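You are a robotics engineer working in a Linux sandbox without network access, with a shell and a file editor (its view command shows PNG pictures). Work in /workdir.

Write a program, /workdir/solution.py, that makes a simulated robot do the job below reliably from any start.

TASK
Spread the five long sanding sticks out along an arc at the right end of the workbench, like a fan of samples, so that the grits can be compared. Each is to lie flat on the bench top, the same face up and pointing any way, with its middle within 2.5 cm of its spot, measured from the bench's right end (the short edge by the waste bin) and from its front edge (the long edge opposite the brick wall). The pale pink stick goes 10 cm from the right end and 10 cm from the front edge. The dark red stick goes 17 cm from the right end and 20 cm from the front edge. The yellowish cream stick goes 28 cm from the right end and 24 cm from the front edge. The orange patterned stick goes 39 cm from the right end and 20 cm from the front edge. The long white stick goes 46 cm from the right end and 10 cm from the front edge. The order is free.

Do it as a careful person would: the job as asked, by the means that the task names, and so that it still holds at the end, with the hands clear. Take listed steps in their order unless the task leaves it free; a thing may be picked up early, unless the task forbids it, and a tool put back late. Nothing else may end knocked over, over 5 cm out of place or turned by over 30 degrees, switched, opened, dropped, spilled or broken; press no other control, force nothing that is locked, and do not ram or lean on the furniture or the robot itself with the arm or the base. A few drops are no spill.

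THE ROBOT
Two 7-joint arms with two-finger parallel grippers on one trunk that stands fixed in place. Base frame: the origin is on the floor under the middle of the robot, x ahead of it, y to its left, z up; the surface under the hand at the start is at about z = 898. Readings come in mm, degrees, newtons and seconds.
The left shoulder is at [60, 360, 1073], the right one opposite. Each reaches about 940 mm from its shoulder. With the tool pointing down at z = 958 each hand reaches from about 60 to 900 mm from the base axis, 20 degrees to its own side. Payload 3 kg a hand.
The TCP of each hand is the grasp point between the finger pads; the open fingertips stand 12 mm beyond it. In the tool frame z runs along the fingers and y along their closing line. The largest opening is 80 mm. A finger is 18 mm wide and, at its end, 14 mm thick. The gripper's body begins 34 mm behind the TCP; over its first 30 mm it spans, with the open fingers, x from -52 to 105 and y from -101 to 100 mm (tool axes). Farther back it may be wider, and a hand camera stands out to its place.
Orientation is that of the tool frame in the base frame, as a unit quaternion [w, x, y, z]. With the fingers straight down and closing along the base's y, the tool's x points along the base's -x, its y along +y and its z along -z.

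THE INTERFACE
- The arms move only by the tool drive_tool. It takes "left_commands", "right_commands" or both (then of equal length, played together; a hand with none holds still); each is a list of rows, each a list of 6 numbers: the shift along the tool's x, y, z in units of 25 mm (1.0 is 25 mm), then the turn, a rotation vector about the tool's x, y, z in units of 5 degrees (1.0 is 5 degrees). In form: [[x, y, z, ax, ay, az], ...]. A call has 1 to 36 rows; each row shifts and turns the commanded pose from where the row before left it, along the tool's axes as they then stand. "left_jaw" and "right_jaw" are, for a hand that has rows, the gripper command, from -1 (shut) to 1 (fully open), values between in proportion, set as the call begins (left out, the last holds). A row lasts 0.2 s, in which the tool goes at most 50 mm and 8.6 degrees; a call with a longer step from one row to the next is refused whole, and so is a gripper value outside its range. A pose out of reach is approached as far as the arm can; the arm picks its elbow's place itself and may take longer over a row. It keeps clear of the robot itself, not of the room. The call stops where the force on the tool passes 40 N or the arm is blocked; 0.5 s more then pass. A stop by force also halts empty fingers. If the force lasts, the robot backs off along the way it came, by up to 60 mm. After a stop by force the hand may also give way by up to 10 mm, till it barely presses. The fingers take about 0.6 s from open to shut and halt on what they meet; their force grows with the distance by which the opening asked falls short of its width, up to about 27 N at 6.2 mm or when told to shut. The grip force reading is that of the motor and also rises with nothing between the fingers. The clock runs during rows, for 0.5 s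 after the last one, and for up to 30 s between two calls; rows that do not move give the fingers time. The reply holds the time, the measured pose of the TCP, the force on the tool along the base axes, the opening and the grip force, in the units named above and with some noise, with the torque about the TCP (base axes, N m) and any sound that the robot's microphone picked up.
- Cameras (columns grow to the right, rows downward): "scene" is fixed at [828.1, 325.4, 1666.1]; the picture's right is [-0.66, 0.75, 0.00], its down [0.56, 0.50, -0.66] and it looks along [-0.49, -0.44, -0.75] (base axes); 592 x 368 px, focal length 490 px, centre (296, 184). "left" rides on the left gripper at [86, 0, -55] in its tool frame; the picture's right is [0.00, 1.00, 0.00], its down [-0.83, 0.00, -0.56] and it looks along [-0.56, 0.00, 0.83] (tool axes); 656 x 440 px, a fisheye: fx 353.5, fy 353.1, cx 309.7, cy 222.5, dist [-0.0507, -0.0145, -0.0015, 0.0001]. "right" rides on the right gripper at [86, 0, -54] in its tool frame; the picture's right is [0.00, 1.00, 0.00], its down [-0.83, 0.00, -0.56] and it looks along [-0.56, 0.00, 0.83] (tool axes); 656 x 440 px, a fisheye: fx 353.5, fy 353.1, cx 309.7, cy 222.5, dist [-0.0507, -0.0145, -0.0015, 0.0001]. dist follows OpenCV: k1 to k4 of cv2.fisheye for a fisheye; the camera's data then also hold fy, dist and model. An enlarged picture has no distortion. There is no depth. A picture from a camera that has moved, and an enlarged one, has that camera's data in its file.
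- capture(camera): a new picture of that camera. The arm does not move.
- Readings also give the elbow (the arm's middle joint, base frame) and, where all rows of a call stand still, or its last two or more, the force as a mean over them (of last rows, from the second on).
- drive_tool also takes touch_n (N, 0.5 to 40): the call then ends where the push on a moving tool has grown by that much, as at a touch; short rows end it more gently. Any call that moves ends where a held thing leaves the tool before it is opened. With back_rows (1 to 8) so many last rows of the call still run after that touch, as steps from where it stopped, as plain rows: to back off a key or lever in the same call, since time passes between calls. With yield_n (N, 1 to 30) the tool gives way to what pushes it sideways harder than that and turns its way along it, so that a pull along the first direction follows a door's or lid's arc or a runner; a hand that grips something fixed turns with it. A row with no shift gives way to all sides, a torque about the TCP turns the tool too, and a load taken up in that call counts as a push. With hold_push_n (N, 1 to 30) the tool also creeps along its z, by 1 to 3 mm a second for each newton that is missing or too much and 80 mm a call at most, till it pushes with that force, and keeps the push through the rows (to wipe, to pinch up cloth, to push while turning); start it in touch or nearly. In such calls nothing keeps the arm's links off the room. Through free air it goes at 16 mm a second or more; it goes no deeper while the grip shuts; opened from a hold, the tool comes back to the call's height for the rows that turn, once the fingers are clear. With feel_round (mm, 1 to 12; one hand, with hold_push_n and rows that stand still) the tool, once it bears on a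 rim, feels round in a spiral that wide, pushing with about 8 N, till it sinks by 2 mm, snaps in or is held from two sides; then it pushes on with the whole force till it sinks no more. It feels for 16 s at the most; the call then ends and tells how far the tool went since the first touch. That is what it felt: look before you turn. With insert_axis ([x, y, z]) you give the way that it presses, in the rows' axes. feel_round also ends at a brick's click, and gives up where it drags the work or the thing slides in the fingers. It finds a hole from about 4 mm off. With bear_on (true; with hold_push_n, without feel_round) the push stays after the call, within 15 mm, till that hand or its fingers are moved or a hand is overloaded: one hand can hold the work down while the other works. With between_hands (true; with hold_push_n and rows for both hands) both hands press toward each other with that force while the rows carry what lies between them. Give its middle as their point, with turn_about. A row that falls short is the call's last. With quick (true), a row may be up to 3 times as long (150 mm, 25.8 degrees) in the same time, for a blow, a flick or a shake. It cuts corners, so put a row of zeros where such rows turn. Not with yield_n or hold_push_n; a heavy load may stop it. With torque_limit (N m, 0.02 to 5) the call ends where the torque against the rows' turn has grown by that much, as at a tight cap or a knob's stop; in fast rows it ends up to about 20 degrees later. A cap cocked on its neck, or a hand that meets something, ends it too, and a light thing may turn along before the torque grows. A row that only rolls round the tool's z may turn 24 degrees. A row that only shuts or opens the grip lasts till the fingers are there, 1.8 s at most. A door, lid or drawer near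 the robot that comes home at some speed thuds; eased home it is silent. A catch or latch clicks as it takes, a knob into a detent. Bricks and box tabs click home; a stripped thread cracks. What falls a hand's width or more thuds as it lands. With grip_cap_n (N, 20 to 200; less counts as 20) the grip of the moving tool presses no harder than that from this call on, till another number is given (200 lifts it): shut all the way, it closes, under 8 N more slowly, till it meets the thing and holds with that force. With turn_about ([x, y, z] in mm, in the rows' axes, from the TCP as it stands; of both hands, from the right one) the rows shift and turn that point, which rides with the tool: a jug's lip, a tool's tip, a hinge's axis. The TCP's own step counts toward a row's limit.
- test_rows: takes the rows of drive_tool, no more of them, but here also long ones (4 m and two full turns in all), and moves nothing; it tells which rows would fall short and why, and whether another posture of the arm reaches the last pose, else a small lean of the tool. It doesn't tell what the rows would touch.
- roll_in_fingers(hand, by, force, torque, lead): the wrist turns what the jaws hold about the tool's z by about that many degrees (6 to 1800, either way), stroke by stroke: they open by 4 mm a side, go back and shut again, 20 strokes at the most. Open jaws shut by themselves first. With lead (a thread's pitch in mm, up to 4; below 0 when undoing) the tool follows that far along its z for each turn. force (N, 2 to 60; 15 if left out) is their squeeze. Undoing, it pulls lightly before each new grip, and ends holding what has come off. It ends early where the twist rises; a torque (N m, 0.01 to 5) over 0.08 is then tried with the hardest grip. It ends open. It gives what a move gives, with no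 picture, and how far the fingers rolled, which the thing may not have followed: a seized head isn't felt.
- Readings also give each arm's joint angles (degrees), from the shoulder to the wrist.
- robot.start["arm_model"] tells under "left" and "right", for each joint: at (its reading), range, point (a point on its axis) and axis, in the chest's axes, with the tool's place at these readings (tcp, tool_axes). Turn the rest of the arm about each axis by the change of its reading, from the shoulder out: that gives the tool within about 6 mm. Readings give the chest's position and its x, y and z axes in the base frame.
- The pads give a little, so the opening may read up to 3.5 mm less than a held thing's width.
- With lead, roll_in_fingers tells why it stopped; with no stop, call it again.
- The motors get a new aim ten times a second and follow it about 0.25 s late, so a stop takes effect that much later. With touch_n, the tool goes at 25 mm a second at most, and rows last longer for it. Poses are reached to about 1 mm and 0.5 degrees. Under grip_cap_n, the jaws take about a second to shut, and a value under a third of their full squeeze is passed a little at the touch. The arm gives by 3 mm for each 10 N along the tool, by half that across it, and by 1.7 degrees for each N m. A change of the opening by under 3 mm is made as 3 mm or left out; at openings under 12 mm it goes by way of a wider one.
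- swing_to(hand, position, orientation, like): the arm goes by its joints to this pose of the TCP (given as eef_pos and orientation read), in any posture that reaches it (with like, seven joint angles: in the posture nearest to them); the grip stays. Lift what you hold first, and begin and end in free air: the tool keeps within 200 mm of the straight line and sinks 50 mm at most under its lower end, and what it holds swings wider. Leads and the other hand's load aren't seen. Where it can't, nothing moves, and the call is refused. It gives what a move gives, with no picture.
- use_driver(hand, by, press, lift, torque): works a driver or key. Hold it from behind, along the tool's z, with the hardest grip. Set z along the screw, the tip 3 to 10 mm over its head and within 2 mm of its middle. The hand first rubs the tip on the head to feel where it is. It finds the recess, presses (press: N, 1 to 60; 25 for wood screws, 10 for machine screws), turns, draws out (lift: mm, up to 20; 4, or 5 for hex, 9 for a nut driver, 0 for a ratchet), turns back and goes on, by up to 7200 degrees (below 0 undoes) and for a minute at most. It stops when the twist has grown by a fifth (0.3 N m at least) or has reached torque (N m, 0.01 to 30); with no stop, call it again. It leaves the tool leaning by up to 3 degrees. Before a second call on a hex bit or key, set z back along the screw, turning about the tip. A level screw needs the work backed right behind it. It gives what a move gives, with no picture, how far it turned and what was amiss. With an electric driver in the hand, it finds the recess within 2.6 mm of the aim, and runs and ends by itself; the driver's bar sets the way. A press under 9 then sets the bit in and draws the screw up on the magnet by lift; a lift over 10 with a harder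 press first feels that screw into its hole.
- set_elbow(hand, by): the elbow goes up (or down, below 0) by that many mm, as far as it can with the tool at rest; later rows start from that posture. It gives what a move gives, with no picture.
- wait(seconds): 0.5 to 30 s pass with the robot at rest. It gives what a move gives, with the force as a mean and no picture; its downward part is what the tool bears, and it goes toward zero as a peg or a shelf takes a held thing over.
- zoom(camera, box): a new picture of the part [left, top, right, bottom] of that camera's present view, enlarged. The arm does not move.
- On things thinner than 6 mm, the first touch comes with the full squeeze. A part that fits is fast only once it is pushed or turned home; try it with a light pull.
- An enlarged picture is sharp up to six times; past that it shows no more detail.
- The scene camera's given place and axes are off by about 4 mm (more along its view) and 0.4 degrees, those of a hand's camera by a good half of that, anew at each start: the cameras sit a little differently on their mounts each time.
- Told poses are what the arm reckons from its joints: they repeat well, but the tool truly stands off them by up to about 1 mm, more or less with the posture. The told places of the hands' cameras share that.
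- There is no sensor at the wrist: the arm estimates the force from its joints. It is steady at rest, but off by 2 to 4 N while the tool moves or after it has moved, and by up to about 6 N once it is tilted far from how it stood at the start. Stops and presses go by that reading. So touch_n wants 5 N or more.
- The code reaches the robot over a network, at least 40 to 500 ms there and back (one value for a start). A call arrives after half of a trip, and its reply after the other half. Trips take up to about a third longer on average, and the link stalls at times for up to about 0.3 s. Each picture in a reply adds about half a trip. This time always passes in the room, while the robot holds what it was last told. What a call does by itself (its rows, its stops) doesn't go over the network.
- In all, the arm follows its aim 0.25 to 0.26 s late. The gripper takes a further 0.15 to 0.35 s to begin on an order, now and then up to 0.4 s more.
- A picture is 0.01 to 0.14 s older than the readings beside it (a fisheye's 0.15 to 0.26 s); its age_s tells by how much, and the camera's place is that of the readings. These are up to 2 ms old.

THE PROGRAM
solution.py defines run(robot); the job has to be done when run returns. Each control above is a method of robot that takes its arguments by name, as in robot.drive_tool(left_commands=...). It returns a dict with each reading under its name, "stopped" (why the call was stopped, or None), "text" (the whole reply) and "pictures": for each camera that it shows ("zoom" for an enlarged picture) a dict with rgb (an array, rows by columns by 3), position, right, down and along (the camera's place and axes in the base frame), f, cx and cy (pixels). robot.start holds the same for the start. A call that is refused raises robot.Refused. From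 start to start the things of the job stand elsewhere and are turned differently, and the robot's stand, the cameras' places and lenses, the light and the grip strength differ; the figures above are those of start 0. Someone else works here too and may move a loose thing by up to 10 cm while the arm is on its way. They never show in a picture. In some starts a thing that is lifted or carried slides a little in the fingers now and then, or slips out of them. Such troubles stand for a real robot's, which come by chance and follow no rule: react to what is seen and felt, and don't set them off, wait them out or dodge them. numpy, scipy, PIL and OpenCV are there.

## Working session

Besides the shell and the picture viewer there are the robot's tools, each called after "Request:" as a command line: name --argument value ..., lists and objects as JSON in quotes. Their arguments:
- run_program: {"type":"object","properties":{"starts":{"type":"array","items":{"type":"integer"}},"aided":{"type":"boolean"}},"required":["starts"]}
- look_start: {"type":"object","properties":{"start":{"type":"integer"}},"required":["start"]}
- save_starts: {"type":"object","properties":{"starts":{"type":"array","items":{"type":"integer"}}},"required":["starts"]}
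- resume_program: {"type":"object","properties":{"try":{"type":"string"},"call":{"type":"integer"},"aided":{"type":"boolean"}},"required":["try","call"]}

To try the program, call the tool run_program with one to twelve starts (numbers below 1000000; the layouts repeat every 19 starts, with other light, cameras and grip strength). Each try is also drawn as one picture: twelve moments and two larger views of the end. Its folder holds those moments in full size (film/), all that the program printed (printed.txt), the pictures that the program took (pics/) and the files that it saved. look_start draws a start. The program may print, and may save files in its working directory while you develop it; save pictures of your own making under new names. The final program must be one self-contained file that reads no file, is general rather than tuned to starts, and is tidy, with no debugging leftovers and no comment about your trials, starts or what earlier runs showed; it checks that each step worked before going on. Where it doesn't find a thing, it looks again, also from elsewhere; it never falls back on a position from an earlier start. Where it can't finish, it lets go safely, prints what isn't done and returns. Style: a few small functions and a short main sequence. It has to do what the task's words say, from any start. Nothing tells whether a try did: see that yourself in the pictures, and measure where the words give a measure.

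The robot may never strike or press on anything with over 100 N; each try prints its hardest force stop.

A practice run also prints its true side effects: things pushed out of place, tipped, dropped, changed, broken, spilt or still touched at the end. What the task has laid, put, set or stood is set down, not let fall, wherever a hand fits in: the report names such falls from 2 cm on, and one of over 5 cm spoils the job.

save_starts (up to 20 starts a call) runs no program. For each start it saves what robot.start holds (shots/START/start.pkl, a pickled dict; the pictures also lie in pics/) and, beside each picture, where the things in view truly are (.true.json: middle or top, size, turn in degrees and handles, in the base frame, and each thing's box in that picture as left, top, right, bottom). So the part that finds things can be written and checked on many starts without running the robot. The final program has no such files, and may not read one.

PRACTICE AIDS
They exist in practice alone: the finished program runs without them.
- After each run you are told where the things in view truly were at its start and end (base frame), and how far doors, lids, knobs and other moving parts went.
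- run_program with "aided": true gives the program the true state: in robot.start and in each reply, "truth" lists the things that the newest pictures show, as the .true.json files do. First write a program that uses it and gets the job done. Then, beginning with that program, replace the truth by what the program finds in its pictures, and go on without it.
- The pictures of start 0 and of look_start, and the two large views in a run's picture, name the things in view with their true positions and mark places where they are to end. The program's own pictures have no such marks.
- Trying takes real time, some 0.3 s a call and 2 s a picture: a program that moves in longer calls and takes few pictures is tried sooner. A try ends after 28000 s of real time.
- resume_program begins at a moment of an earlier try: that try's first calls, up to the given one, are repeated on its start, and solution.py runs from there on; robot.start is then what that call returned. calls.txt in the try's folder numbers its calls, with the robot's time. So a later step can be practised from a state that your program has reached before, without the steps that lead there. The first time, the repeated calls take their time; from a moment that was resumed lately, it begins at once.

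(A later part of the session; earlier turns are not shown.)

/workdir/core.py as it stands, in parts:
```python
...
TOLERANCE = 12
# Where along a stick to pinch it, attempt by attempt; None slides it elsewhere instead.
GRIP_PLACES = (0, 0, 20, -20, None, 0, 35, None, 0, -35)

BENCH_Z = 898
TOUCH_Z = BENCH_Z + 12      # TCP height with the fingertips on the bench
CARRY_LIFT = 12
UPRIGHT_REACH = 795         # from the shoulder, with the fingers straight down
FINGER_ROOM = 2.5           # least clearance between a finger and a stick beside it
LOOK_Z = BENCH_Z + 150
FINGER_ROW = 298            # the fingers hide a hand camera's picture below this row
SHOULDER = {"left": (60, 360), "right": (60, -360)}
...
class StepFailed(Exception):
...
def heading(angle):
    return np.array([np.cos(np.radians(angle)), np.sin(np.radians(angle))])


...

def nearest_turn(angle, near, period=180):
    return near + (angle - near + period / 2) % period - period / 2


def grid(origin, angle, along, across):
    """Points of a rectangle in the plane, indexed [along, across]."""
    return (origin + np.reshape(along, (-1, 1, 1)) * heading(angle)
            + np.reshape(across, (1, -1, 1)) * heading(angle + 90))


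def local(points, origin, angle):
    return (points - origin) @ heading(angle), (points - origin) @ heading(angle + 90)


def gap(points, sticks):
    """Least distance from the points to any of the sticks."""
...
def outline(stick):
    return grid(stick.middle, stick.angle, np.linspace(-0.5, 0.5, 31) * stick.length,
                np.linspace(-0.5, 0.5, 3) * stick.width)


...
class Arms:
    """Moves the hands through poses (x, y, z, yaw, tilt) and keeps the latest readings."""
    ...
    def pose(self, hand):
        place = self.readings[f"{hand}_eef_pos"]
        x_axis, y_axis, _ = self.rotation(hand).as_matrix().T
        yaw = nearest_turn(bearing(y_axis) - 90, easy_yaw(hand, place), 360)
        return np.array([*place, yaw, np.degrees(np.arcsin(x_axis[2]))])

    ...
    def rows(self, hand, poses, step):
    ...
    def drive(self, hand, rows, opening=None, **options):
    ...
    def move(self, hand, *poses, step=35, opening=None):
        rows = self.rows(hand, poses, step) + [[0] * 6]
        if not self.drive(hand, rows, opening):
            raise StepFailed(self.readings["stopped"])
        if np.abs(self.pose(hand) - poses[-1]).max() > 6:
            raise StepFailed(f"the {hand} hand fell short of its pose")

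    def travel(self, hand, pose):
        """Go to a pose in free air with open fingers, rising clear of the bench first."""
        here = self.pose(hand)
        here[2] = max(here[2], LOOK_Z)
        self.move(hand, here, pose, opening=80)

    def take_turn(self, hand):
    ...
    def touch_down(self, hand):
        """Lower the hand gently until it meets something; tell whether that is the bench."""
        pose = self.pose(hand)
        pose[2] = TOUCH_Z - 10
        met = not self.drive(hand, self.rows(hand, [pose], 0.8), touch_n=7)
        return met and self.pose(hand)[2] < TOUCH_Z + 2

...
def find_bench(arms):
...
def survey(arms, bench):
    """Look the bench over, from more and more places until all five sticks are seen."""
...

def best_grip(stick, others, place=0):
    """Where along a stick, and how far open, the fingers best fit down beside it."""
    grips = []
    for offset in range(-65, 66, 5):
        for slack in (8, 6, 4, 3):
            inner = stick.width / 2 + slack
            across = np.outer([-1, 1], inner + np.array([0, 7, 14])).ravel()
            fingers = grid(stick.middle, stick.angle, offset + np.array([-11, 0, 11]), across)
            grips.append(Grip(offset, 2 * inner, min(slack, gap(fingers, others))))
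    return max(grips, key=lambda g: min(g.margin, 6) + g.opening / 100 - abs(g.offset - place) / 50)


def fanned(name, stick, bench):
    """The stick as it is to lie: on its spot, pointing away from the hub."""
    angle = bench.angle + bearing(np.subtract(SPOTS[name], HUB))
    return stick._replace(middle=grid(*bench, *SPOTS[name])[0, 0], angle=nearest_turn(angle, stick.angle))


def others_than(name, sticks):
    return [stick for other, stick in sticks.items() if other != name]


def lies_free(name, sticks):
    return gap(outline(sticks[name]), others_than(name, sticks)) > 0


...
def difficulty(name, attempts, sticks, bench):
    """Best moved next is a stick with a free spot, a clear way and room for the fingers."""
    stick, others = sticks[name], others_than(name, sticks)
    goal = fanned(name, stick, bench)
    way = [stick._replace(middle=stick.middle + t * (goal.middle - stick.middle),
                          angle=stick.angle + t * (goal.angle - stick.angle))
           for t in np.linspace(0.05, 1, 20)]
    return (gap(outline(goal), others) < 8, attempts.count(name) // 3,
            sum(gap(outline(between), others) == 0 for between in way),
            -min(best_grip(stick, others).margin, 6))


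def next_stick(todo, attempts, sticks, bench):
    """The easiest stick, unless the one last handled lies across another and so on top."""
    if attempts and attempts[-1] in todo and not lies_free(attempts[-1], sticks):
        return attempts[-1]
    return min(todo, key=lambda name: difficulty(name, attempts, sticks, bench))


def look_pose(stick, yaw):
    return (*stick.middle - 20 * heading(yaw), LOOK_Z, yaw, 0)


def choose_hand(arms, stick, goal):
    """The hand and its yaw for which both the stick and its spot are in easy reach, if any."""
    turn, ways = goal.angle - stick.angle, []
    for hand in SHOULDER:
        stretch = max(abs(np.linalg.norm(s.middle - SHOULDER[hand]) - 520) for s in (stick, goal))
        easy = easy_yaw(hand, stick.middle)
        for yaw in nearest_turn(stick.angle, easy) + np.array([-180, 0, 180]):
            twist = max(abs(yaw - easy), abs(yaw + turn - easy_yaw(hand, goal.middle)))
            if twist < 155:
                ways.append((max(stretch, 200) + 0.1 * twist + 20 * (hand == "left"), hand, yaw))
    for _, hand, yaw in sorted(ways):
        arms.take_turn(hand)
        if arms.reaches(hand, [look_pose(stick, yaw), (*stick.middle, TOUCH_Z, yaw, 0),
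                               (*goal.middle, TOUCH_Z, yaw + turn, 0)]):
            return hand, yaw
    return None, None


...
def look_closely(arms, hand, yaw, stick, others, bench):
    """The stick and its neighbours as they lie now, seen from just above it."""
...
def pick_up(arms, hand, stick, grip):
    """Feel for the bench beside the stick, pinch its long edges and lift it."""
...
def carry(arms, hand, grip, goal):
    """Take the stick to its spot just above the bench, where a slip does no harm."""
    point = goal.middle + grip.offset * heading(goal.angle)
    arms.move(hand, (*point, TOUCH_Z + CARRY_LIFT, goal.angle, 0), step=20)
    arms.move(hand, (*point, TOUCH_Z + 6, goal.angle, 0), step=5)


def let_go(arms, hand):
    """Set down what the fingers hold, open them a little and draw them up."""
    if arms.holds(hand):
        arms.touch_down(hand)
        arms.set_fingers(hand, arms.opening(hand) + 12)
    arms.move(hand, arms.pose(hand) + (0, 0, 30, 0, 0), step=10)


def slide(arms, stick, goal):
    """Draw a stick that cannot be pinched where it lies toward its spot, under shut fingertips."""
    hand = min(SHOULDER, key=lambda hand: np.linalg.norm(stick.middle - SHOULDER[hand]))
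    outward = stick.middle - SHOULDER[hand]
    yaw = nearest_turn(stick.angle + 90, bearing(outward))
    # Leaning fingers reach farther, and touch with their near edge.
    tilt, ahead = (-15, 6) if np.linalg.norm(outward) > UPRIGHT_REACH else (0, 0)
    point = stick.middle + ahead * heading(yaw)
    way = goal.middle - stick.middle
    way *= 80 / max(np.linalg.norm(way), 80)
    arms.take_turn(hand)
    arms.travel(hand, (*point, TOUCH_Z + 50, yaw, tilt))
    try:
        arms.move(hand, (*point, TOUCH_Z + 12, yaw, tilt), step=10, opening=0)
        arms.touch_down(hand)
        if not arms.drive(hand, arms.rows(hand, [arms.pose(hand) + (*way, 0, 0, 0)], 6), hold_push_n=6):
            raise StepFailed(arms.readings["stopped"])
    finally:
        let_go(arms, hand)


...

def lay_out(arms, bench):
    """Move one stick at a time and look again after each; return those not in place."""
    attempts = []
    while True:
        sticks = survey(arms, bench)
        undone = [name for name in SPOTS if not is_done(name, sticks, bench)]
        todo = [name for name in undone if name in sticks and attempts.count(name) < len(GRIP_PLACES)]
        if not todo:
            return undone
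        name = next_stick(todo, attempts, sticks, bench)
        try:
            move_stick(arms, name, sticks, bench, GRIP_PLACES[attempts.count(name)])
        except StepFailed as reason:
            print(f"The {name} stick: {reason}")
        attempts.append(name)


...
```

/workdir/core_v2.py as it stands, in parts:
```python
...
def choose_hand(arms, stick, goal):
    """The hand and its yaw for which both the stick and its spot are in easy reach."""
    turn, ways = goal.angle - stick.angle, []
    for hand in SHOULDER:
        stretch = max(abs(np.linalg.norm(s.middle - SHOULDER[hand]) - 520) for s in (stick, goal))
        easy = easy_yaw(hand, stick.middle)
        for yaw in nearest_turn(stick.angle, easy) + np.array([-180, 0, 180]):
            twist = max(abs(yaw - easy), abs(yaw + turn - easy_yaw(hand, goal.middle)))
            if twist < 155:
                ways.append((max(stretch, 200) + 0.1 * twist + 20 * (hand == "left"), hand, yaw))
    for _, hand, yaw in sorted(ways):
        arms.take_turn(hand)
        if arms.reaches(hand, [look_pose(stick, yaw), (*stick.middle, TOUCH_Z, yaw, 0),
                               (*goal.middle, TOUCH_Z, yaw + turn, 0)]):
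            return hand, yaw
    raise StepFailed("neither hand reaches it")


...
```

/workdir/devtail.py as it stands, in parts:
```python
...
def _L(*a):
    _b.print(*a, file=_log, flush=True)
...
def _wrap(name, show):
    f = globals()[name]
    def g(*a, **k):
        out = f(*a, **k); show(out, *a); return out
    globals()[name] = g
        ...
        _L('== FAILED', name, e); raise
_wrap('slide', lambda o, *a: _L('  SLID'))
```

View /workdir/runs/010_start124/film.png

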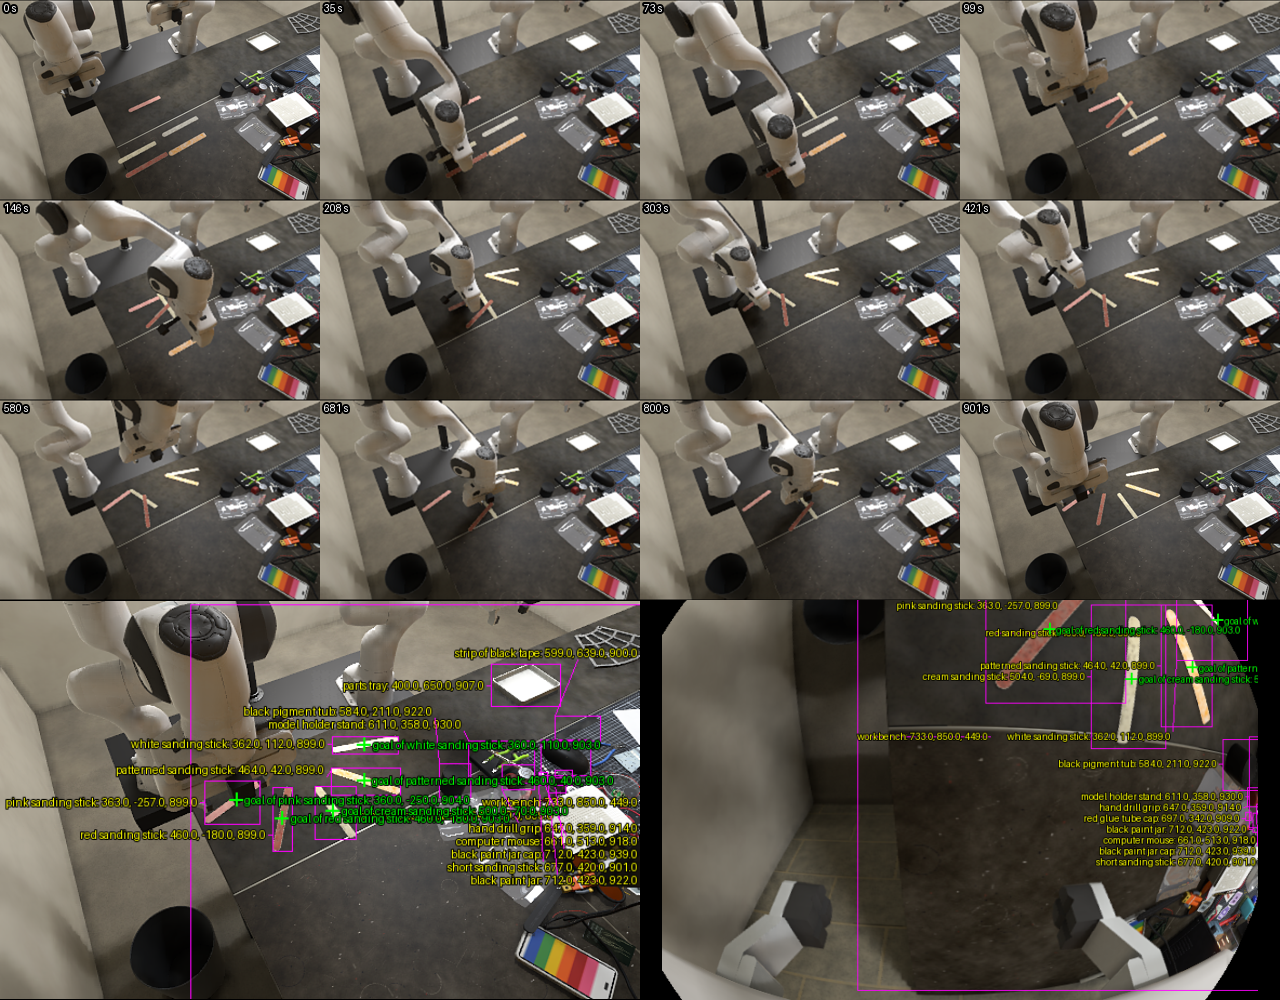

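```bash
cd /workdir && grep -h -B4 "SLID" runs/010_start116/log.txt | cut -c1-100; python - <<'EOF'
s=open('core.py').read()
def rep(a,b):
    global s
    assert s.count(a)==1,(s.count(a),a)
    s=s.replace(a,b)
rep('''        """Go to a pose in free air with open fingers, rising clear of the bench first."""
        here = self.pose(hand)
        here[2] = max(here[2], LOOK_Z)
        self.move(hand, here, pose, opening=80)
''','''        """Go to a pose with open fingers, first rising, and drawing in a stretched arm."""
        x, y, z, yaw, tilt = self.pose(hand)
        inside = SHOULDER[hand] + at_most(np.subtract((x, y), SHOULDER[hand]), UPRIGHT_REACH - 40)
        self.move(hand, (*inside, max(z, LOOK_Z), yaw, tilt), pose, opening=80)
''')
rep('''def nearest_turn(''','''def at_most(vector, length):
    return vector * length / max(np.linalg.norm(vector), length)


def nearest_turn(''')
rep('''    way = goal.middle - stick.middle
    way *= 80 / max(np.linalg.norm(way), 80)
''','''    way = at_most(goal.middle - stick.middle, 80)
''')
i=s.index('def next_stick('); j=s.index('def look_pose(')
s=s[:i]+s[j:]
rep('''    """Best moved next is a stick with a free spot, a clear way and room for the fingers."""''',
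'''    """Best moved next is a stick with a free spot, a clear way and room for the fingers.

    One that has just come down across another lies on top, and goes before it.
    """''')
rep('''    return (gap(outline(goal), others) < 8, attempts.count(name) // 3,
''','''    on_top = attempts[-1:] == [name] and not lies_free(name, sticks)
    return (gap(outline(goal), others) < 8, attempts.count(name) // 3, not on_top,
''')
rep("name = next_stick(todo, attempts, sticks, bench)","name = min(todo, key=lambda name: difficulty(name, attempts, sticks, bench))")
open('core.py','w').write(s)
EOF
cat > exp3.py <<'EOF'

def run(robot):
    arms = Arms(robot)
    bench = find_bench(arms)
    sticks = survey(arms, bench)
    for shift, push, step in (((-55, 58), 6, 6), ((55, -58), 6, 6), ((-55, 58), 12, 6), ((55, -58), 12, 6), ((-55, 58), 12, 15), ((55, -58), 12, 2.5), ((-55, 58), 20, 6), ((55, -58), 20, 6)):
        s = sticks["pink"] if len(sticks) else None
        s = sticks["cream"]
        yaw = nearest_turn(s.angle + 90, 0)
        arms.travel("right", (*s.middle, TOUCH_Z + 50, yaw, 0))
        arms.move("right", (*s.middle, TOUCH_Z + 10, yaw, 0), step=15, opening=0)
        arms.touch_down("right")
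        p = arms.pose("right")
        ok = arms.drive("right", arms.rows("right", [p + (*shift, 0, 0, 0)], step), hold_push_n=push)
        q, F = arms.pose("right"), arms.readings["right_force"]
        arms.drive("right", arms.rows("right", [arms.pose("right") + (0, 0, 30, 0, 0)], 10))
        sticks = survey(arms, bench)
        print(shift, push, step, ok, p[2].round(1), q[2].round(1), F, "moved", (sticks["cream"].middle - s.middle).round(1), round(sticks["cream"].angle - s.angle, 1))
        if shift[0] > 0:
            pass
EOF
cat core.py devtail.py exp3.py > solution.py
```

```text
    t44.6 right 639.1 -45.9 921.3 0.0 -0.1 F [2.9, -0.5, 3.4] o 0.0 18.6  
    t49.0 right 639.1 -45.7 912.9 0.0 -0.1 F [3.8, -1.4, 2.7] o 0.0 17.9 stopped in row 18 (right ha
    t52.2 right 706.4 -52.5 909.9 0.0 -0.1 F [-0.3, -0.3, 3.0] o 0.0 18.1  
    t54.1 right 706.1 -52.5 939.1 0.0 -0.1 F [1.6, -1.3, 0.5] o 0.0 18.1  
  SLID
--
    t83.5 right 654.7 -219.7 923.0 0.0 -0.2 F [1.2, -0.9, 1.6] o 0.0 17.9  
    t87.9 right 655.1 -219.2 912.8 0.0 0.1 F [1.0, -0.9, 4.9] o 0.0 18.5 stopped in row 18 (right ha
    t90.3 right 694.6 -235.7 912.9 -0.1 0.2 F [-2.3, -0.7, 4.8] o 0.0 18.4  
    t92.2 right 694.4 -235.5 940.5 -0.1 0.2 F [1.5, -3.0, -1.6] o 0.0 17.9  
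  SLID
--
    t228.2 right 683.9 -231.3 922.5 -0.6 0.2 F [0.5, -1.2, 2.2] o 0.0 18.0  
    t232.7 right 683.8 -231.1 913.1 -0.6 -0.1 F [-0.1, -1.6, 1.2] o 0.0 17.8 stopped in row 18 (righ
    t236.3 right 632.1 -171.2 909.7 -0.3 -0.1 F [2.4, -4.6, 6.1] o 0.0 17.9  
    t238.1 right 631.2 -170.3 938.6 -0.3 -0.0 F [0.5, -1.0, 1.8] o 0.0 17.5  
  SLID
```

Request:
run_program --starts '[2]' --aided true

```text
start 2: the program ran to its end; ended at 201 s after 83 calls; force stops 5, the hardest at 64 N; side effects: none; picture: runs/011_start2/film.png
truly, at the start (base frame, mm): pink sanding stick middle [493.0, -123.0, 899.0], turned -90.0 degrees; workbench middle [733.0, 900.0, 449.0], turned -90.0 degrees; red sanding stick middle [710.0, -234.0, 899.0], turned -90.0 degrees; cream sanding stick middle [656.0, -218.0, 899.0], turned -90.0 degrees; patterned sanding stick middle [728.0, -50.0, 899.0], turned -90.0 degrees; white sanding stick middle [640.0, -44.0, 899.0], turned -90.0 degrees; black pigment tub middle [584.0, 261.0, 922.0], turned -90.0 degrees; copper parts bag middle [663.0, 215.0, 904.0]; grey parts bag middle [681.0, 294.0, 904.0]; amber lens bag middle [689.0, 336.0, 918.0]; large parts bag middle [812.0, 229.0, 903.0]; red glue tube middle [704.0, 366.0, 909.0], turned -73.0 degrees; model holder stand middle [611.0, 408.0, 930.0], turned -90.0 degrees; hand drill grip middle [647.0, 409.0, 914.0], turned -86.0 degrees; red glue tube cap middle [697.0, 392.0, 909.0], turned -73.0 degrees; scale rule middle [910.0, 205.0, 906.0], turned -76.0 degrees
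truly, at the end (base frame, mm): pink sanding stick middle [493.0, -123.0, 899.0], turned -90.0 degrees; workbench middle [733.0, 900.0, 449.0], turned -90.0 degrees; red sanding stick middle [722.0, -238.0, 899.0], turned -86.0 degrees; cream sanding stick middle [660.0, -218.0, 899.0], turned -90.0 degrees; patterned sanding stick middle [728.0, -50.0, 899.0], turned -90.0 degrees; white sanding stick middle [637.0, -38.0, 899.0], turned -92.0 degrees; model holder stand middle [611.0, 408.0, 930.0], turned -90.0 degrees; hand drill grip middle [647.0, 409.0, 914.0], turned -86.0 degrees; black pigment tub middle [584.0, 261.0, 922.0], turned -90.0 degrees; parts tray middle [400.0, 700.0, 907.0], turned -90.0 degrees; computer mouse middle [661.0, 563.0, 918.0], turned -78.0 degrees; short sanding stick middle [677.0, 470.0, 901.0], turned -33.0 degrees; black paint jar cap middle [712.0, 473.0, 939.0], turned -165.0 degrees; red glue tube cap middle [697.0, 392.0, 909.0], turned -73.0 degrees; black paint jar middle [712.0, 473.0, 922.0], turned -165.0 degrees; amber lens bag middle [689.0, 336.0, 918.0]
(-55, 58) 6 6 False 912.6 909.7 [1.6, 1.4, 1.1] moved [-4.1  4.5] 0.2
(55, -58) 6 6 True 912.6 909.6 [-3.7, 3.8, 5.7] moved [ 6.5 -6.5] 0.0
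(-55, 58) 12 6 True 912.6 909.7 [6.2, -10.8, 11.7] moved [-12.1  13. ] 0.2
(55, -58) 12 6 False 912.6 909.5 [-1.0, 1.7, 0.5] moved [ 13.9 -14.5] 0.2
(-55, 58) 12 15 True 912.5 909.6 [7.5, -9.5, 12.0] moved [-8.6 10.2] 0.4
(55, -58) 12 2.5 False 912.6 909.7 [0.8, 0.0, 1.4] moved [ 6.3 -6.2] -0.4
(-55, 58) 20 6 False 912.8 909.7 [0.3, -0.5, -0.2] moved [-6.7  7.5] 0.0
(55, -58) 20 6 False 912.7 909.5 [-1.4, -0.1, 3.3] moved [ 9.1 -8.7] 0.0
```

```bash
cd /workdir && python - <<'EOF'
s=open('core.py').read()
def rep(a,b):
    global s
    assert s.count(a)==1,(s.count(a),a)
    s=s.replace(a,b)
rep('''# Where along a stick to pinch it, attempt by attempt; None slides it elsewhere instead.
GRIP_PLACES = (0, 0, 20, -20, None, 0, 35, None, 0, -35)
''','''# Where along a stick to pinch it, attempt by attempt.
GRIP_PLACES = (0, 0, 20, -20, 0, 35, -35, 0, 0)
''')
rep('''UPRIGHT_REACH = 795         # from the shoulder, with the fingers straight down
FINGER_ROOM = 2.5           # least clearance between a finger and a stick beside it
''','''EASY_REACH = 755            # from the shoulder, at any working height
FINGER_ROOM = 2.5           # least clearance between a finger and a stick beside it
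SHOVE = 50
''')
rep("UPRIGHT_REACH - 40","EASY_REACH")
rep('''    """The hand and its yaw for which both the stick and its spot are in easy reach, if any."""''',
'''    """The hand and its yaw for which both the stick and its spot are in easy reach."""''')
rep('''    return None, None
''','''    raise StepFailed("neither hand reaches it")
''')
rep('''def best_grip(stick, others, place=0):
    """Where along a stick, and how far open, the fingers best fit down beside it."""
    grips = []
    for offset in range(-65, 66, 5):
''','''def on_bench(points, bench):
    return np.min(local(points, *bench)) > 0


def best_grip(stick, others, bench, place=0):
    """Where along a stick, and how far open, the fingers best fit down beside it."""
    grips = []
    for offset in range(-65, 66, 5):
        if offset and not on_bench(stick.middle + offset * heading(stick.angle), bench):
            continue
''')
rep('''def fanned(''','''def best_shove(stick, others, bench):
    """The path on which shut fingertips best push a stick lengthwise, past its neighbour."""
    shoves = []
    for angle in (stick.angle, stick.angle + 180):
        shoved = stick._replace(middle=stick.middle + SHOVE * heading(angle))
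        for side in (-6, 6):
            path = grid(stick.middle, angle, np.linspace(-15, SHOVE - 9, 8) - stick.length / 2, side)
            if on_bench(path, bench) and on_bench(shoved.middle + 15 * heading(angle), bench):
                shoves.append((min(gap(path, others), 15) + best_grip(shoved, others, bench).margin, path))
    if not shoves:
        raise StepFailed("there is no room for the fingers")
    return max(shoves, key=lambda shove: shove[0])[1][[0, -1], 0]


def fanned(''')
rep("-min(best_grip(stick, others).margin, 6))","-min(best_grip(stick, others, bench).margin, 6))")
i=s.index('def slide('); j=s.index('def lay_out(')
s=s[:i]+'''def shove(arms, hand, yaw, start, end):
    """Push lightly from start to end with shut fingertips, a hair above the bench."""
    arms.travel(hand, (*start, TOUCH_Z + 50, yaw, 0))
    arms.move(hand, (*start, TOUCH_Z + 6, yaw, 0), step=10, opening=0)
    if not arms.touch_down(hand):
        raise StepFailed("the fingers did not come down on the bench")
    z = arms.pose(hand)[2] + 1
    if not arms.drive(hand, arms.rows(hand, [(*start, z, yaw, 0), (*end, z, yaw, 0)], 4), touch_n=12):
        raise StepFailed("it does not slide freely")


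def move_stick(arms, name, sticks, bench, place):
    stick = sticks[name]
    goal = fanned(name, stick, bench)
    hand, yaw = choose_hand(arms, stick, goal)
    goal = goal._replace(angle=yaw + goal.angle - stick.angle)
    stick, others = look_closely(arms, hand, yaw, stick, others_than(name, sticks), bench)
    grip = best_grip(stick, others, bench, place)
    try:
        if grip.margin < FINGER_ROOM:
            shove(arms, hand, stick.angle, *best_shove(stick, others, bench))
        else:
            pick_up(arms, hand, stick, grip)
            carry(arms, hand, grip, goal)
    finally:
        let_go(arms, hand)


'''+s[j:]
open('core.py','w').write(s)
d=open('devtail.py').read()
d=d.replace("_wrap('slide', lambda o, *a: _L('  SLID'))","_wrap('shove', lambda o, *a: _L('  SHOVED', a[3].round(), a[4].round()))")
open('devtail.py','w').write(d)
EOF
cat > exp2.py <<'EOF'

def put(*a):
    for _ in range(4):
        try: return put1(*a)
        except StepFailed as r: print('scramble:', str(r)[:60])
def put1(arms, bench, name, front, end, angle):
    sticks = survey(arms, bench)
    stick, others = sticks[name], others_than(name, sticks)
    goal = stick._replace(middle=grid(*bench, front, end)[0, 0], angle=nearest_turn(angle, stick.angle))
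    hand, yaw = choose_hand(arms, stick, goal)
    goal = goal._replace(angle=yaw + goal.angle - stick.angle)
    stick, others = look_closely(arms, hand, yaw, stick, others, bench)
    grip = best_grip(stick, others, bench)
    try:
        pick_up(arms, hand, stick, grip); carry(arms, hand, grip, goal)
    finally:
        let_go(arms, hand)
def close_up(arms, bench, name, other, left):
    """Push name across until it lies `left` mm from other."""
    S = survey(arms, bench); s, o = S[name], S[other]
    hand, yaw = choose_hand(arms, s, s)
    s, _ = look_closely(arms, hand, yaw, s, [], bench)
    x1 = o.middle[0] - o.width / 2 - left - s.width - 9
    try: shove(arms, hand, 0, s.middle - (25, 0), np.array([x1 + s.middle[0] - S[name].middle[0], s.middle[1]]))
    except StepFailed as r: print('scramble:', str(r)[:60])
    let_go(arms, hand)
def run(robot):
    arms = Arms(robot)
    bench = find_bench(arms)
    pink = [t for t in robot.start["truth"] if t["name"].startswith("pink")][0]["centre"]
    case = {490: "side3", 493: "side8", 327: "side1", 446: "cross"}[round(pink[0])]
    print(case)
    if case.startswith("side"):
        close_up(arms, bench, "white", "patterned", int(case[4:]))
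        close_up(arms, bench, "cream", "red", int(case[4:]))
    if case == "cross":
        put(arms, bench, "cream", 240, 280, 0)
        put(arms, bench, "red", 270, 225, 110)
        put(arms, bench, "white", 100, 460, 75)
        put(arms, bench, "patterned", 140, 425, 40)
    _L("######## scrambled")
    print({n: (np.round(local(s.middle, *bench)).tolist(), round(s.angle)) for n, s in survey(arms, bench).items()})
    print(lay_out(arms, bench))
EOF
cat core.py devtail.py exp2.py > solution.py; python -c "import core"
```

```text
(no output)
```

Request:
run_program --starts '[119,116,123,124]' --aided true

```text
start 119: the program ran to its end; ended at 367 s after 189 calls; force stops 0; side effects: none; picture: runs/012_start119/film.png
truly, at the start (base frame, mm): pink sanding stick middle [490.0, -50.0, 899.0], turned -90.0 degrees; workbench middle [782.0, 900.0, 449.0], turned -90.0 degrees; red sanding stick middle [754.0, -182.0, 899.0], turned -90.0 degrees; cream sanding stick middle [690.0, -169.0, 899.0], turned -90.0 degrees; patterned sanding stick middle [760.0, 21.0, 899.0], turned -90.0 degrees; white sanding stick middle [673.0, 13.0, 899.0], turned -90.0 degrees; black pigment tub middle [634.0, 261.0, 922.0], turned -90.0 degrees; copper parts bag middle [712.0, 215.0, 904.0]; model holder stand middle [660.0, 408.0, 930.0], turned -90.0 degrees; grey parts bag middle [731.0, 295.0, 904.0]; amber lens bag middle [739.0, 336.0, 918.0]; hand drill grip middle [697.0, 409.0, 914.0], turned -86.0 degrees; red glue tube middle [754.0, 366.0, 909.0], turned -73.0 degrees; red glue tube cap middle [747.0, 392.0, 909.0], turned -73.0 degrees; short sanding stick middle [727.0, 470.0, 901.0], turned -33.0 degrees; red bottle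 tip middle [780.0, 423.0, 903.0], turned -109.0 degrees
truly, at the end (base frame, mm): pink sanding stick middle [416.0, -200.0, 899.0], turned -74.0 degrees; workbench middle [782.0, 900.0, 449.0], turned -90.0 degrees; red sanding stick middle [516.0, -129.0, 899.0], turned -36.0 degrees; cream sanding stick middle [555.0, -19.0, 899.0], turned 180.0 degrees; patterned sanding stick middle [515.0, 91.0, 899.0], turned -144.0 degrees; white sanding stick middle [415.0, 160.0, 899.0], turned -106.0 degrees; model holder stand middle [660.0, 408.0, 930.0], turned -90.0 degrees; black pigment tub middle [634.0, 261.0, 922.0], turned -90.0 degrees; hand drill grip middle [697.0, 409.0, 914.0], turned -86.0 degrees; computer mouse middle [711.0, 563.0, 918.0], turned -78.0 degrees; short sanding stick middle [727.0, 470.0, 901.0], turned -33.0 degrees; black paint jar cap middle [762.0, 473.0, 939.0], turned -165.0 degrees; red glue tube cap middle [747.0, 392.0, 909.0], turned -73.0 degrees; amber lens bag middle [739.0, 336.0, 918.0]; black paint jar middle [762.0, 473.0, 922.0], turned -165.0 degrees
side3
{'pink': ([175.0, 250.0], 90), 'white': ([419.0, 313.0], 90), 'red': ([439.0, 117.0], 90), 'patterned': ([445.0, 321.0], 90), 'cream': ([414.0, 130.0], 90)}
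The white stick: the right hand fell short of its pose
The white stick: the right hand fell short of its pose
The white stick: the right hand fell short of its pose
[]

start 116: the program ran to its end; ended at 634 s after 284 calls; force stops 0; side effects: none; picture: runs/012_start116/film.png
truly, at the start (base frame, mm): pink sanding stick middle [493.0, -123.0, 899.0], turned -90.0 degrees; workbench middle [732.0, 900.0, 449.0], turned -90.0 degrees; red sanding stick middle [710.0, -234.0, 899.0], turned -90.0 degrees; cream sanding stick middle [656.0, -218.0, 899.0], turned -90.0 degrees; patterned sanding stick middle [728.0, -50.0, 899.0], turned -90.0 degrees; white sanding stick middle [640.0, -44.0, 899.0], turned -90.0 degrees; black pigment tub middle [584.0, 261.0, 922.0], turned -90.0 degrees; copper parts bag middle [662.0, 215.0, 904.0]; grey parts bag middle [681.0, 295.0, 904.0]; amber lens bag middle [689.0, 336.0, 918.0]; red glue tube middle [704.0, 366.0, 909.0], turned -73.0 degrees; large parts bag middle [812.0, 229.0, 903.0]; model holder stand middle [610.0, 408.0, 930.0], turned -90.0 degrees; hand drill grip middle [647.0, 409.0, 914.0], turned -86.0 degrees; red glue tube cap middle [697.0, 392.0, 909.0], turned -73.0 degrees; red bottle tip middle [730.0, 423.0, 903.0], turned -109.0 degrees
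truly, at the end (base frame, mm): pink sanding stick middle [365.0, -201.0, 899.0], turned -74.0 degrees; workbench middle [732.0, 900.0, 449.0], turned -90.0 degrees; red sanding stick middle [464.0, -130.0, 899.0], turned -36.0 degrees; cream sanding stick middle [504.0, -21.0, 899.0], turned 0.0 degrees; patterned sanding stick middle [464.0, 89.0, 899.0], turned -144.0 degrees; white sanding stick middle [363.0, 159.0, 899.0], turned -106.0 degrees; model holder stand middle [610.0, 408.0, 930.0], turned -90.0 degrees; hand drill grip middle [647.0, 409.0, 914.0], turned -86.0 degrees; black pigment tub middle [584.0, 261.0, 922.0], turned -90.0 degrees; parts tray middle [400.0, 700.0, 907.0], turned -90.0 degrees; window insert middle [659.0, 497.0, 901.0], turned -7.0 degrees; computer mouse middle [661.0, 563.0, 918.0], turned -78.0 degrees; window insert middle [669.0, 493.0, 901.0], turned -63.0 degrees; short sanding stick middle [677.0, 470.0, 901.0], turned -33.0 degrees; black paint jar cap middle [712.0, 473.0, 939.0], turned -165.0 degrees; window insert middle [676.0, 502.0, 901.0], turned -86.0 degrees
side8
{'pink': ([227.0, 176.0], 90), 'white': ([435.0, 255.0], 90), 'red': ([444.0, 65.0], 90), 'patterned': ([463.0, 249.0], 90), 'cream': ([420.0, 81.0], 90)}
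The cream stick: the fingers did not come down on the bench
The cream stick: there is no room for the fingers
The red stick: there is no room for the fingers
The red stick: there is no room for the fingers
The red stick: there is no room for the fingers
The red stick: there is no room for the fingers
The red stick: there is no room for the fingers
The red stick: there is no room for the fingers
The cream stick: there is no room for the fingers
The cream stick: there is no room for the fingers
The cream stick: there is no room for the fingers
[]

start 123: the program ran to its end; ended at 632 s after 283 calls; force stops 0; side effects: file cream on the floor; picture: runs/012_start123/film.png
truly, at the start (base frame, mm): pink sanding stick middle [327.0, -79.0, 899.0], turned -90.0 degrees; workbench middle [732.0, 900.0, 449.0], turned -90.0 degrees; red sanding stick middle [710.0, -224.0, 899.0], turned -90.0 degrees; cream sanding stick middle [640.0, -224.0, 899.0], turned -90.0 degrees; patterned sanding stick middle [710.0, -34.0, 899.0], turned -90.0 degrees; white sanding stick middle [625.0, -47.0, 899.0], turned -90.0 degrees; black pigment tub middle [584.0, 261.0, 922.0], turned -90.0 degrees; copper parts bag middle [662.0, 215.0, 904.0]; grey parts bag middle [681.0, 295.0, 904.0]; amber lens bag middle [689.0, 336.0, 918.0]; model holder stand middle [610.0, 408.0, 930.0], turned -90.0 degrees; red glue tube middle [704.0, 366.0, 909.0], turned -73.0 degrees; hand drill grip middle [647.0, 409.0, 914.0], turned -86.0 degrees; large parts bag middle [812.0, 229.0, 903.0]; red glue tube cap middle [697.0, 392.0, 909.0], turned -73.0 degrees; red bottle tip middle [730.0, 423.0, 903.0], turned -109.0 degrees
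truly, at the end (base frame, mm): pink sanding stick middle [360.0, -200.0, 899.0], turned -74.0 degrees; workbench middle [732.0, 900.0, 449.0], turned -90.0 degrees; red sanding stick middle [459.0, -130.0, 899.0], turned -36.0 degrees; cream sanding stick middle [643.0, -294.0, 1.0], turned 172.0 degrees; patterned sanding stick middle [463.0, 90.0, 899.0], turned -144.0 degrees; white sanding stick middle [362.0, 161.0, 899.0], turned -106.0 degrees; model holder stand middle [610.0, 408.0, 930.0], turned -90.0 degrees; hand drill grip middle [647.0, 409.0, 914.0], turned -86.0 degrees; black pigment tub middle [584.0, 261.0, 922.0], turned -90.0 degrees; copper parts bag middle [662.0, 215.0, 904.0]; parts tray middle [400.0, 700.0, 907.0], turned -90.0 degrees; computer mouse middle [661.0, 563.0, 918.0], turned -78.0 degrees; window insert middle [669.0, 493.0, 901.0], turned -63.0 degrees; short sanding stick middle [677.0, 470.0, 901.0], turned -33.0 degrees; black paint jar cap middle [712.0, 473.0, 939.0], turned -165.0 degrees; window insert middle [676.0, 502.0, 901.0], turned -86.0 degrees
side1
{'pink': ([62.0, 222.0], 90), 'white': ([424.0, 255.0], 91), 'red': ([445.0, 78.0], 86), 'patterned': ([446.0, 267.0], 90), 'cream': ([427.0, 77.0], 91)}
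The red stick: there is no room for the fingers
The red stick: there is no room for the fingers
The red stick: there is no room for the fingers
The red stick: there is no room for the fingers
The red stick: there is no room for the fingers
['cream']

start 124: the program ran to its end; ended at 330 s after 161 calls; force stops 0; side effects: none; picture: runs/012_start124/film.png
truly, at the start (base frame, mm): pink sanding stick middle [446.0, -154.0, 899.0], turned -90.0 degrees; workbench middle [733.0, 850.0, 449.0], turned -90.0 degrees; red sanding stick middle [703.0, -277.0, 899.0], turned -90.0 degrees; cream sanding stick middle [640.0, -287.0, 899.0], turned -90.0 degrees; patterned sanding stick middle [710.0, -97.0, 899.0], turned -90.0 degrees; white sanding stick middle [627.0, -77.0, 899.0], turned -90.0 degrees; black pigment tub middle [584.0, 211.0, 922.0], turned -90.0 degrees; copper parts bag middle [663.0, 165.0, 904.0]
truly, at the end (base frame, mm): pink sanding stick middle [364.0, -256.0, 899.0], turned -74.0 degrees; workbench middle [733.0, 850.0, 449.0], turned -90.0 degrees; red sanding stick middle [462.0, -181.0, 899.0], turned -36.0 degrees; cream sanding stick middle [506.0, -70.0, 899.0], turned -180.0 degrees; patterned sanding stick middle [465.0, 41.0, 899.0], turned -144.0 degrees; white sanding stick middle [363.0, 112.0, 899.0], turned -106.0 degrees; model holder stand middle [611.0, 358.0, 930.0], turned -90.0 degrees; parts tray middle [400.0, 650.0, 907.0], turned -90.0 degrees; hand drill grip middle [647.0, 359.0, 914.0], turned -86.0 degrees; computer mouse middle [661.0, 513.0, 918.0], turned -78.0 degrees; strip of black tape middle [599.0, 639.0, 900.0], turned -90.0 degrees; black paint jar cap middle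 [712.0, 423.0, 939.0], turned -165.0 degrees; short sanding stick middle [677.0, 420.0, 901.0], turned -33.0 degrees; black pigment tub middle [584.0, 211.0, 922.0], turned -90.0 degrees; black paint jar middle [712.0, 423.0, 922.0], turned -165.0 degrees; red glue tube cap middle [697.0, 342.0, 909.0], turned -73.0 degrees
truly, parts that move: nipper handle turns from 0 (shut) to 16 (open) degrees: -0 at the start, -0 to -0 on the way, -0 at the end
cross
{'pink': ([181.0, 202.0], 90), 'white': ([97.0, 458.0], 74), 'red': ([268.0, 228.0], 109), 'patterned': ([138.0, 425.0], 39), 'cream': ([241.0, 282.0], -2)}
[]
```

```bash
cd /workdir && for s in 123 116 119; do echo ---$s; sed -n '/scrambled/,$p' runs/012_start$s/log.txt | grep "survey\|==\|picked\|SHOVED" | python -c "
import sys,re
cur=None;out=[]
for l in sys.stdin:
    l=l.strip().replace('np.float64','')
    if l.startswith('survey'): sv={m[0]:m[1] for m in re.findall(r'(\w+)\((\S+ \S+ a\S+)',l)}
    elif l.startswith('== move'):
        cur=l.split()[2]; o={'red':'cream','cream':'red','white':'patterned','patterned':'white','pink':'pink'}[cur]
        out.append(f'{cur} {sv.get(cur)} | {o} {sv.get(o)} :')
    else: out[-1]+=' '+l[:64]
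last=None
for x in out:
    if 'no room' in x and last and 'no room' in last and last[:3]==x[:3]: continue
    print(x); last=x
"; done; grep -B4 "SHOVED" runs/012_start123/log.txt | tail -24 | cut -c1-95
```

```text
---123
pink 322.6 -79.5 a89.8 | pink 322.6 -79.5 a89.8 : picked Grip(offset=0, opening=(36.0), margin=8)
white 684.6 -46.5 a90.2 | patterned 707.1 -34.0 a90.2 : SHOVED [684.  56.] [684.   0.]
white 685.6 -94.0 a91.2 | patterned 707.1 -34.1 a90.3 : SHOVED [683.   5.] [684. -51.]
white 686.7 -150.0 a91.2 | patterned 707.1 -33.5 a90.2 : SHOVED [684. -47.] [ 685. -103.]
patterned 707.3 -33.7 a89.6 | white 687.3 -202.0 a90.8 : picked Grip(offset=0, opening=(37.5), margin=8)
red 707.1 -224.5 a89.4 | cream None : SHOVED [ 718. -122.] [ 718. -178.]
red 707.9 -276.0 a88.2 | cream None : == FAILED red there is no room for the fingers
white 687.6 -202.5 a90.6 | patterned 459.6 89.4 a36.0 : picked Grip(offset=35, opening=(35.0), margin=8)
red 711.8 -276.0 a88.2 | cream None : picked Grip(offset=-20, opening=(34.0), margin=8)
---116
pink 491.0 -125.0 a90.0 | pink 491.0 -125.0 a90.0 : picked Grip(offset=0, opening=(36.0), margin=8)
pink 379.2 -260.8 a105.2 | pink 379.2 -260.8 a105.2 : picked Grip(offset=0, opening=(35.5), margin=8)
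white 699.4 -46.0 a89.8 | patterned 726.1 -52.5 a90.2 : SHOVED [698.  60.] [698.   4.]
white 699.3 -96.0 a90.4 | patterned 726.0 -52.5 a90.0 : SHOVED [697.  10.] [698. -46.]
white 699.5 -145.5 a91.2 | patterned 725.9 -52.0 a90.2 : SHOVED [697. -40.] [697. -96.]
cream 679.8 -220.5 a89.6 | red 716.7 -267.3 a82.6 : == FAILED cream the fingers did not come down on the bench
cream 678.4 -220.8 a91.4 | red 717.1 -267.3 a82.8 : SHOVED [ 675. -122.] [ 676. -178.]
cream 679.7 -269.4 a91.8 | red 717.3 -267.7 a83.0 : == FAILED cream there is no room for the fingers
patterned 726.5 -52.5 a90.0 | white 698.7 -194.8 a90.4 : picked Grip(offset=0, opening=(37.5), margin=8)
red 717.0 -267.8 a82.8 | cream 679.4 -269.5 a91.6 : == FAILED red there is no room for the fingers
cream 679.3 -269.3 a91.8 | red 716.8 -267.8 a82.8 : == FAILED cream there is no room for the fingers
white 698.7 -195.0 a91.0 | patterned 462.2 86.0 a35.6 : picked Grip(offset=35, opening=(34.5), margin=8)
cream 679.9 -268.8 a91.2 | red 734.8 -265.2 a88.2 : picked Grip(offset=-30, opening=(35.0), margin=8)
red 733.6 -267.3 a88.6 | cream 502.5 -24.0 a0.0 : picked Grip(offset=-35, opening=(34.0), margin=8)
---119
pink 488.6 -47.0 a89.8 | pink 488.6 -47.0 a89.8 : picked Grip(offset=0, opening=(35.5), margin=8)
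white 734.7 13.5 a90.4 | patterned 760.7 21.0 a89.6 : == FAILED white the right hand fell short of its pose
white 734.5 14.5 a90.0 | patterned 760.3 22.2 a89.6 : == FAILED white the right hand fell short of its pose
white 734.0 12.5 a90.0 | patterned 759.6 20.5 a89.4 : == FAILED white the right hand fell short of its pose
cream 729.8 -169.0 a89.6 | red 753.8 -181.5 a89.6 : SHOVED [ 722. -265.] [ 722. -209.]
red 753.3 -181.9 a89.9 | cream 731.0 -117.7 a89.2 : picked Grip(offset=-35, opening=(33.5), margin=(6.05102692532341
cream 731.8 -117.0 a89.0 | red 516.4 -127.9 a143.6 : picked Grip(offset=0, opening=(34.5), margin=8)
patterned 762.0 22.5 a89.6 | white 736.7 55.0 a90.8 : SHOVED [766. 122.] [766.  66.]
patterned 759.6 -30.4 a88.8 | white 735.5 54.0 a90.8 : picked Grip(offset=-25, opening=(37.0), margin=(6.95341759529557
white 736.0 53.5 a90.8 | patterned 515.6 91.9 a35.8 : picked Grip(offset=-20, opening=(35.5), margin=8)
--
    t139.6 right 683.9 56.3 959.6 90.1 -0.1 F [0.6, -0.2, 0.1] o 80.0 0.0  
    t141.8 right 683.3 55.7 916.6 90.1 -0.2 F [0.6, 0.3, 1.6] o 0.0 32.3  
    t145.6 right 683.3 55.7 909.7 90.1 -0.2 F [1.1, 0.0, 1.9] o 0.0 32.2 stopped in row 15 (rig
    t149.5 right 683.9 0.7 910.7 90.6 0.2 F [1.2, 0.4, 0.1] o 0.0 32.2  
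  SHOVED [684.  56.] [684.   0.]
--
    t169.7 right 682.3 4.8 959.8 91.1 -0.2 F [1.0, -0.6, -0.2] o 79.8 0.0  
    t171.8 right 682.8 4.0 916.2 91.1 0.2 F [0.7, -0.5, 0.7] o 0.0 33.4  
    t175.3 right 682.9 3.8 910.0 91.1 0.1 F [0.1, -0.1, 2.0] o 0.0 33.4 stopped in row 13 (righ
    t179.2 right 684.0 -51.2 911.2 91.1 0.1 F [1.7, 1.2, 1.6] o 0.0 33.2  ['heard:thud, thud']
  SHOVED [683.   5.] [684. -51.]
--
    t215.8 right 683.2 -47.1 960.1 90.6 -0.1 F [0.8, -0.9, 0.3] o 80.0 0.0  
    t218.0 right 684.0 -46.9 915.4 91.1 -0.0 F [1.1, 1.0, 1.6] o 0.0 33.0  
    t221.6 right 683.7 -47.0 910.0 91.1 0.3 F [1.4, 0.8, 2.4] o 0.0 33.5 stopped in row 14 (rig
    t225.8 right 685.5 -103.2 910.5 90.6 -0.4 F [0.3, 1.8, 0.0] o 0.0 33.3  
  SHOVED [684. -47.] [ 685. -103.]
--
    t315.2 right 718.4 -122.2 959.9 90.0 0.2 F [0.5, 1.0, 1.0] o 80.0 0.2  
    t317.3 right 718.1 -122.9 915.7 89.8 -0.0 F [2.1, 0.2, 2.5] o 0.0 29.0  
    t320.7 right 718.3 -123.0 909.9 89.8 -0.0 F [1.4, 0.1, 4.1] o 0.0 29.5 stopped in row 13 (r
    t324.8 right 718.3 -178.2 910.6 90.4 -0.2 F [0.2, 1.8, 1.7] o 0.0 29.1  
  SHOVED [ 718. -122.] [ 718. -178.]
```

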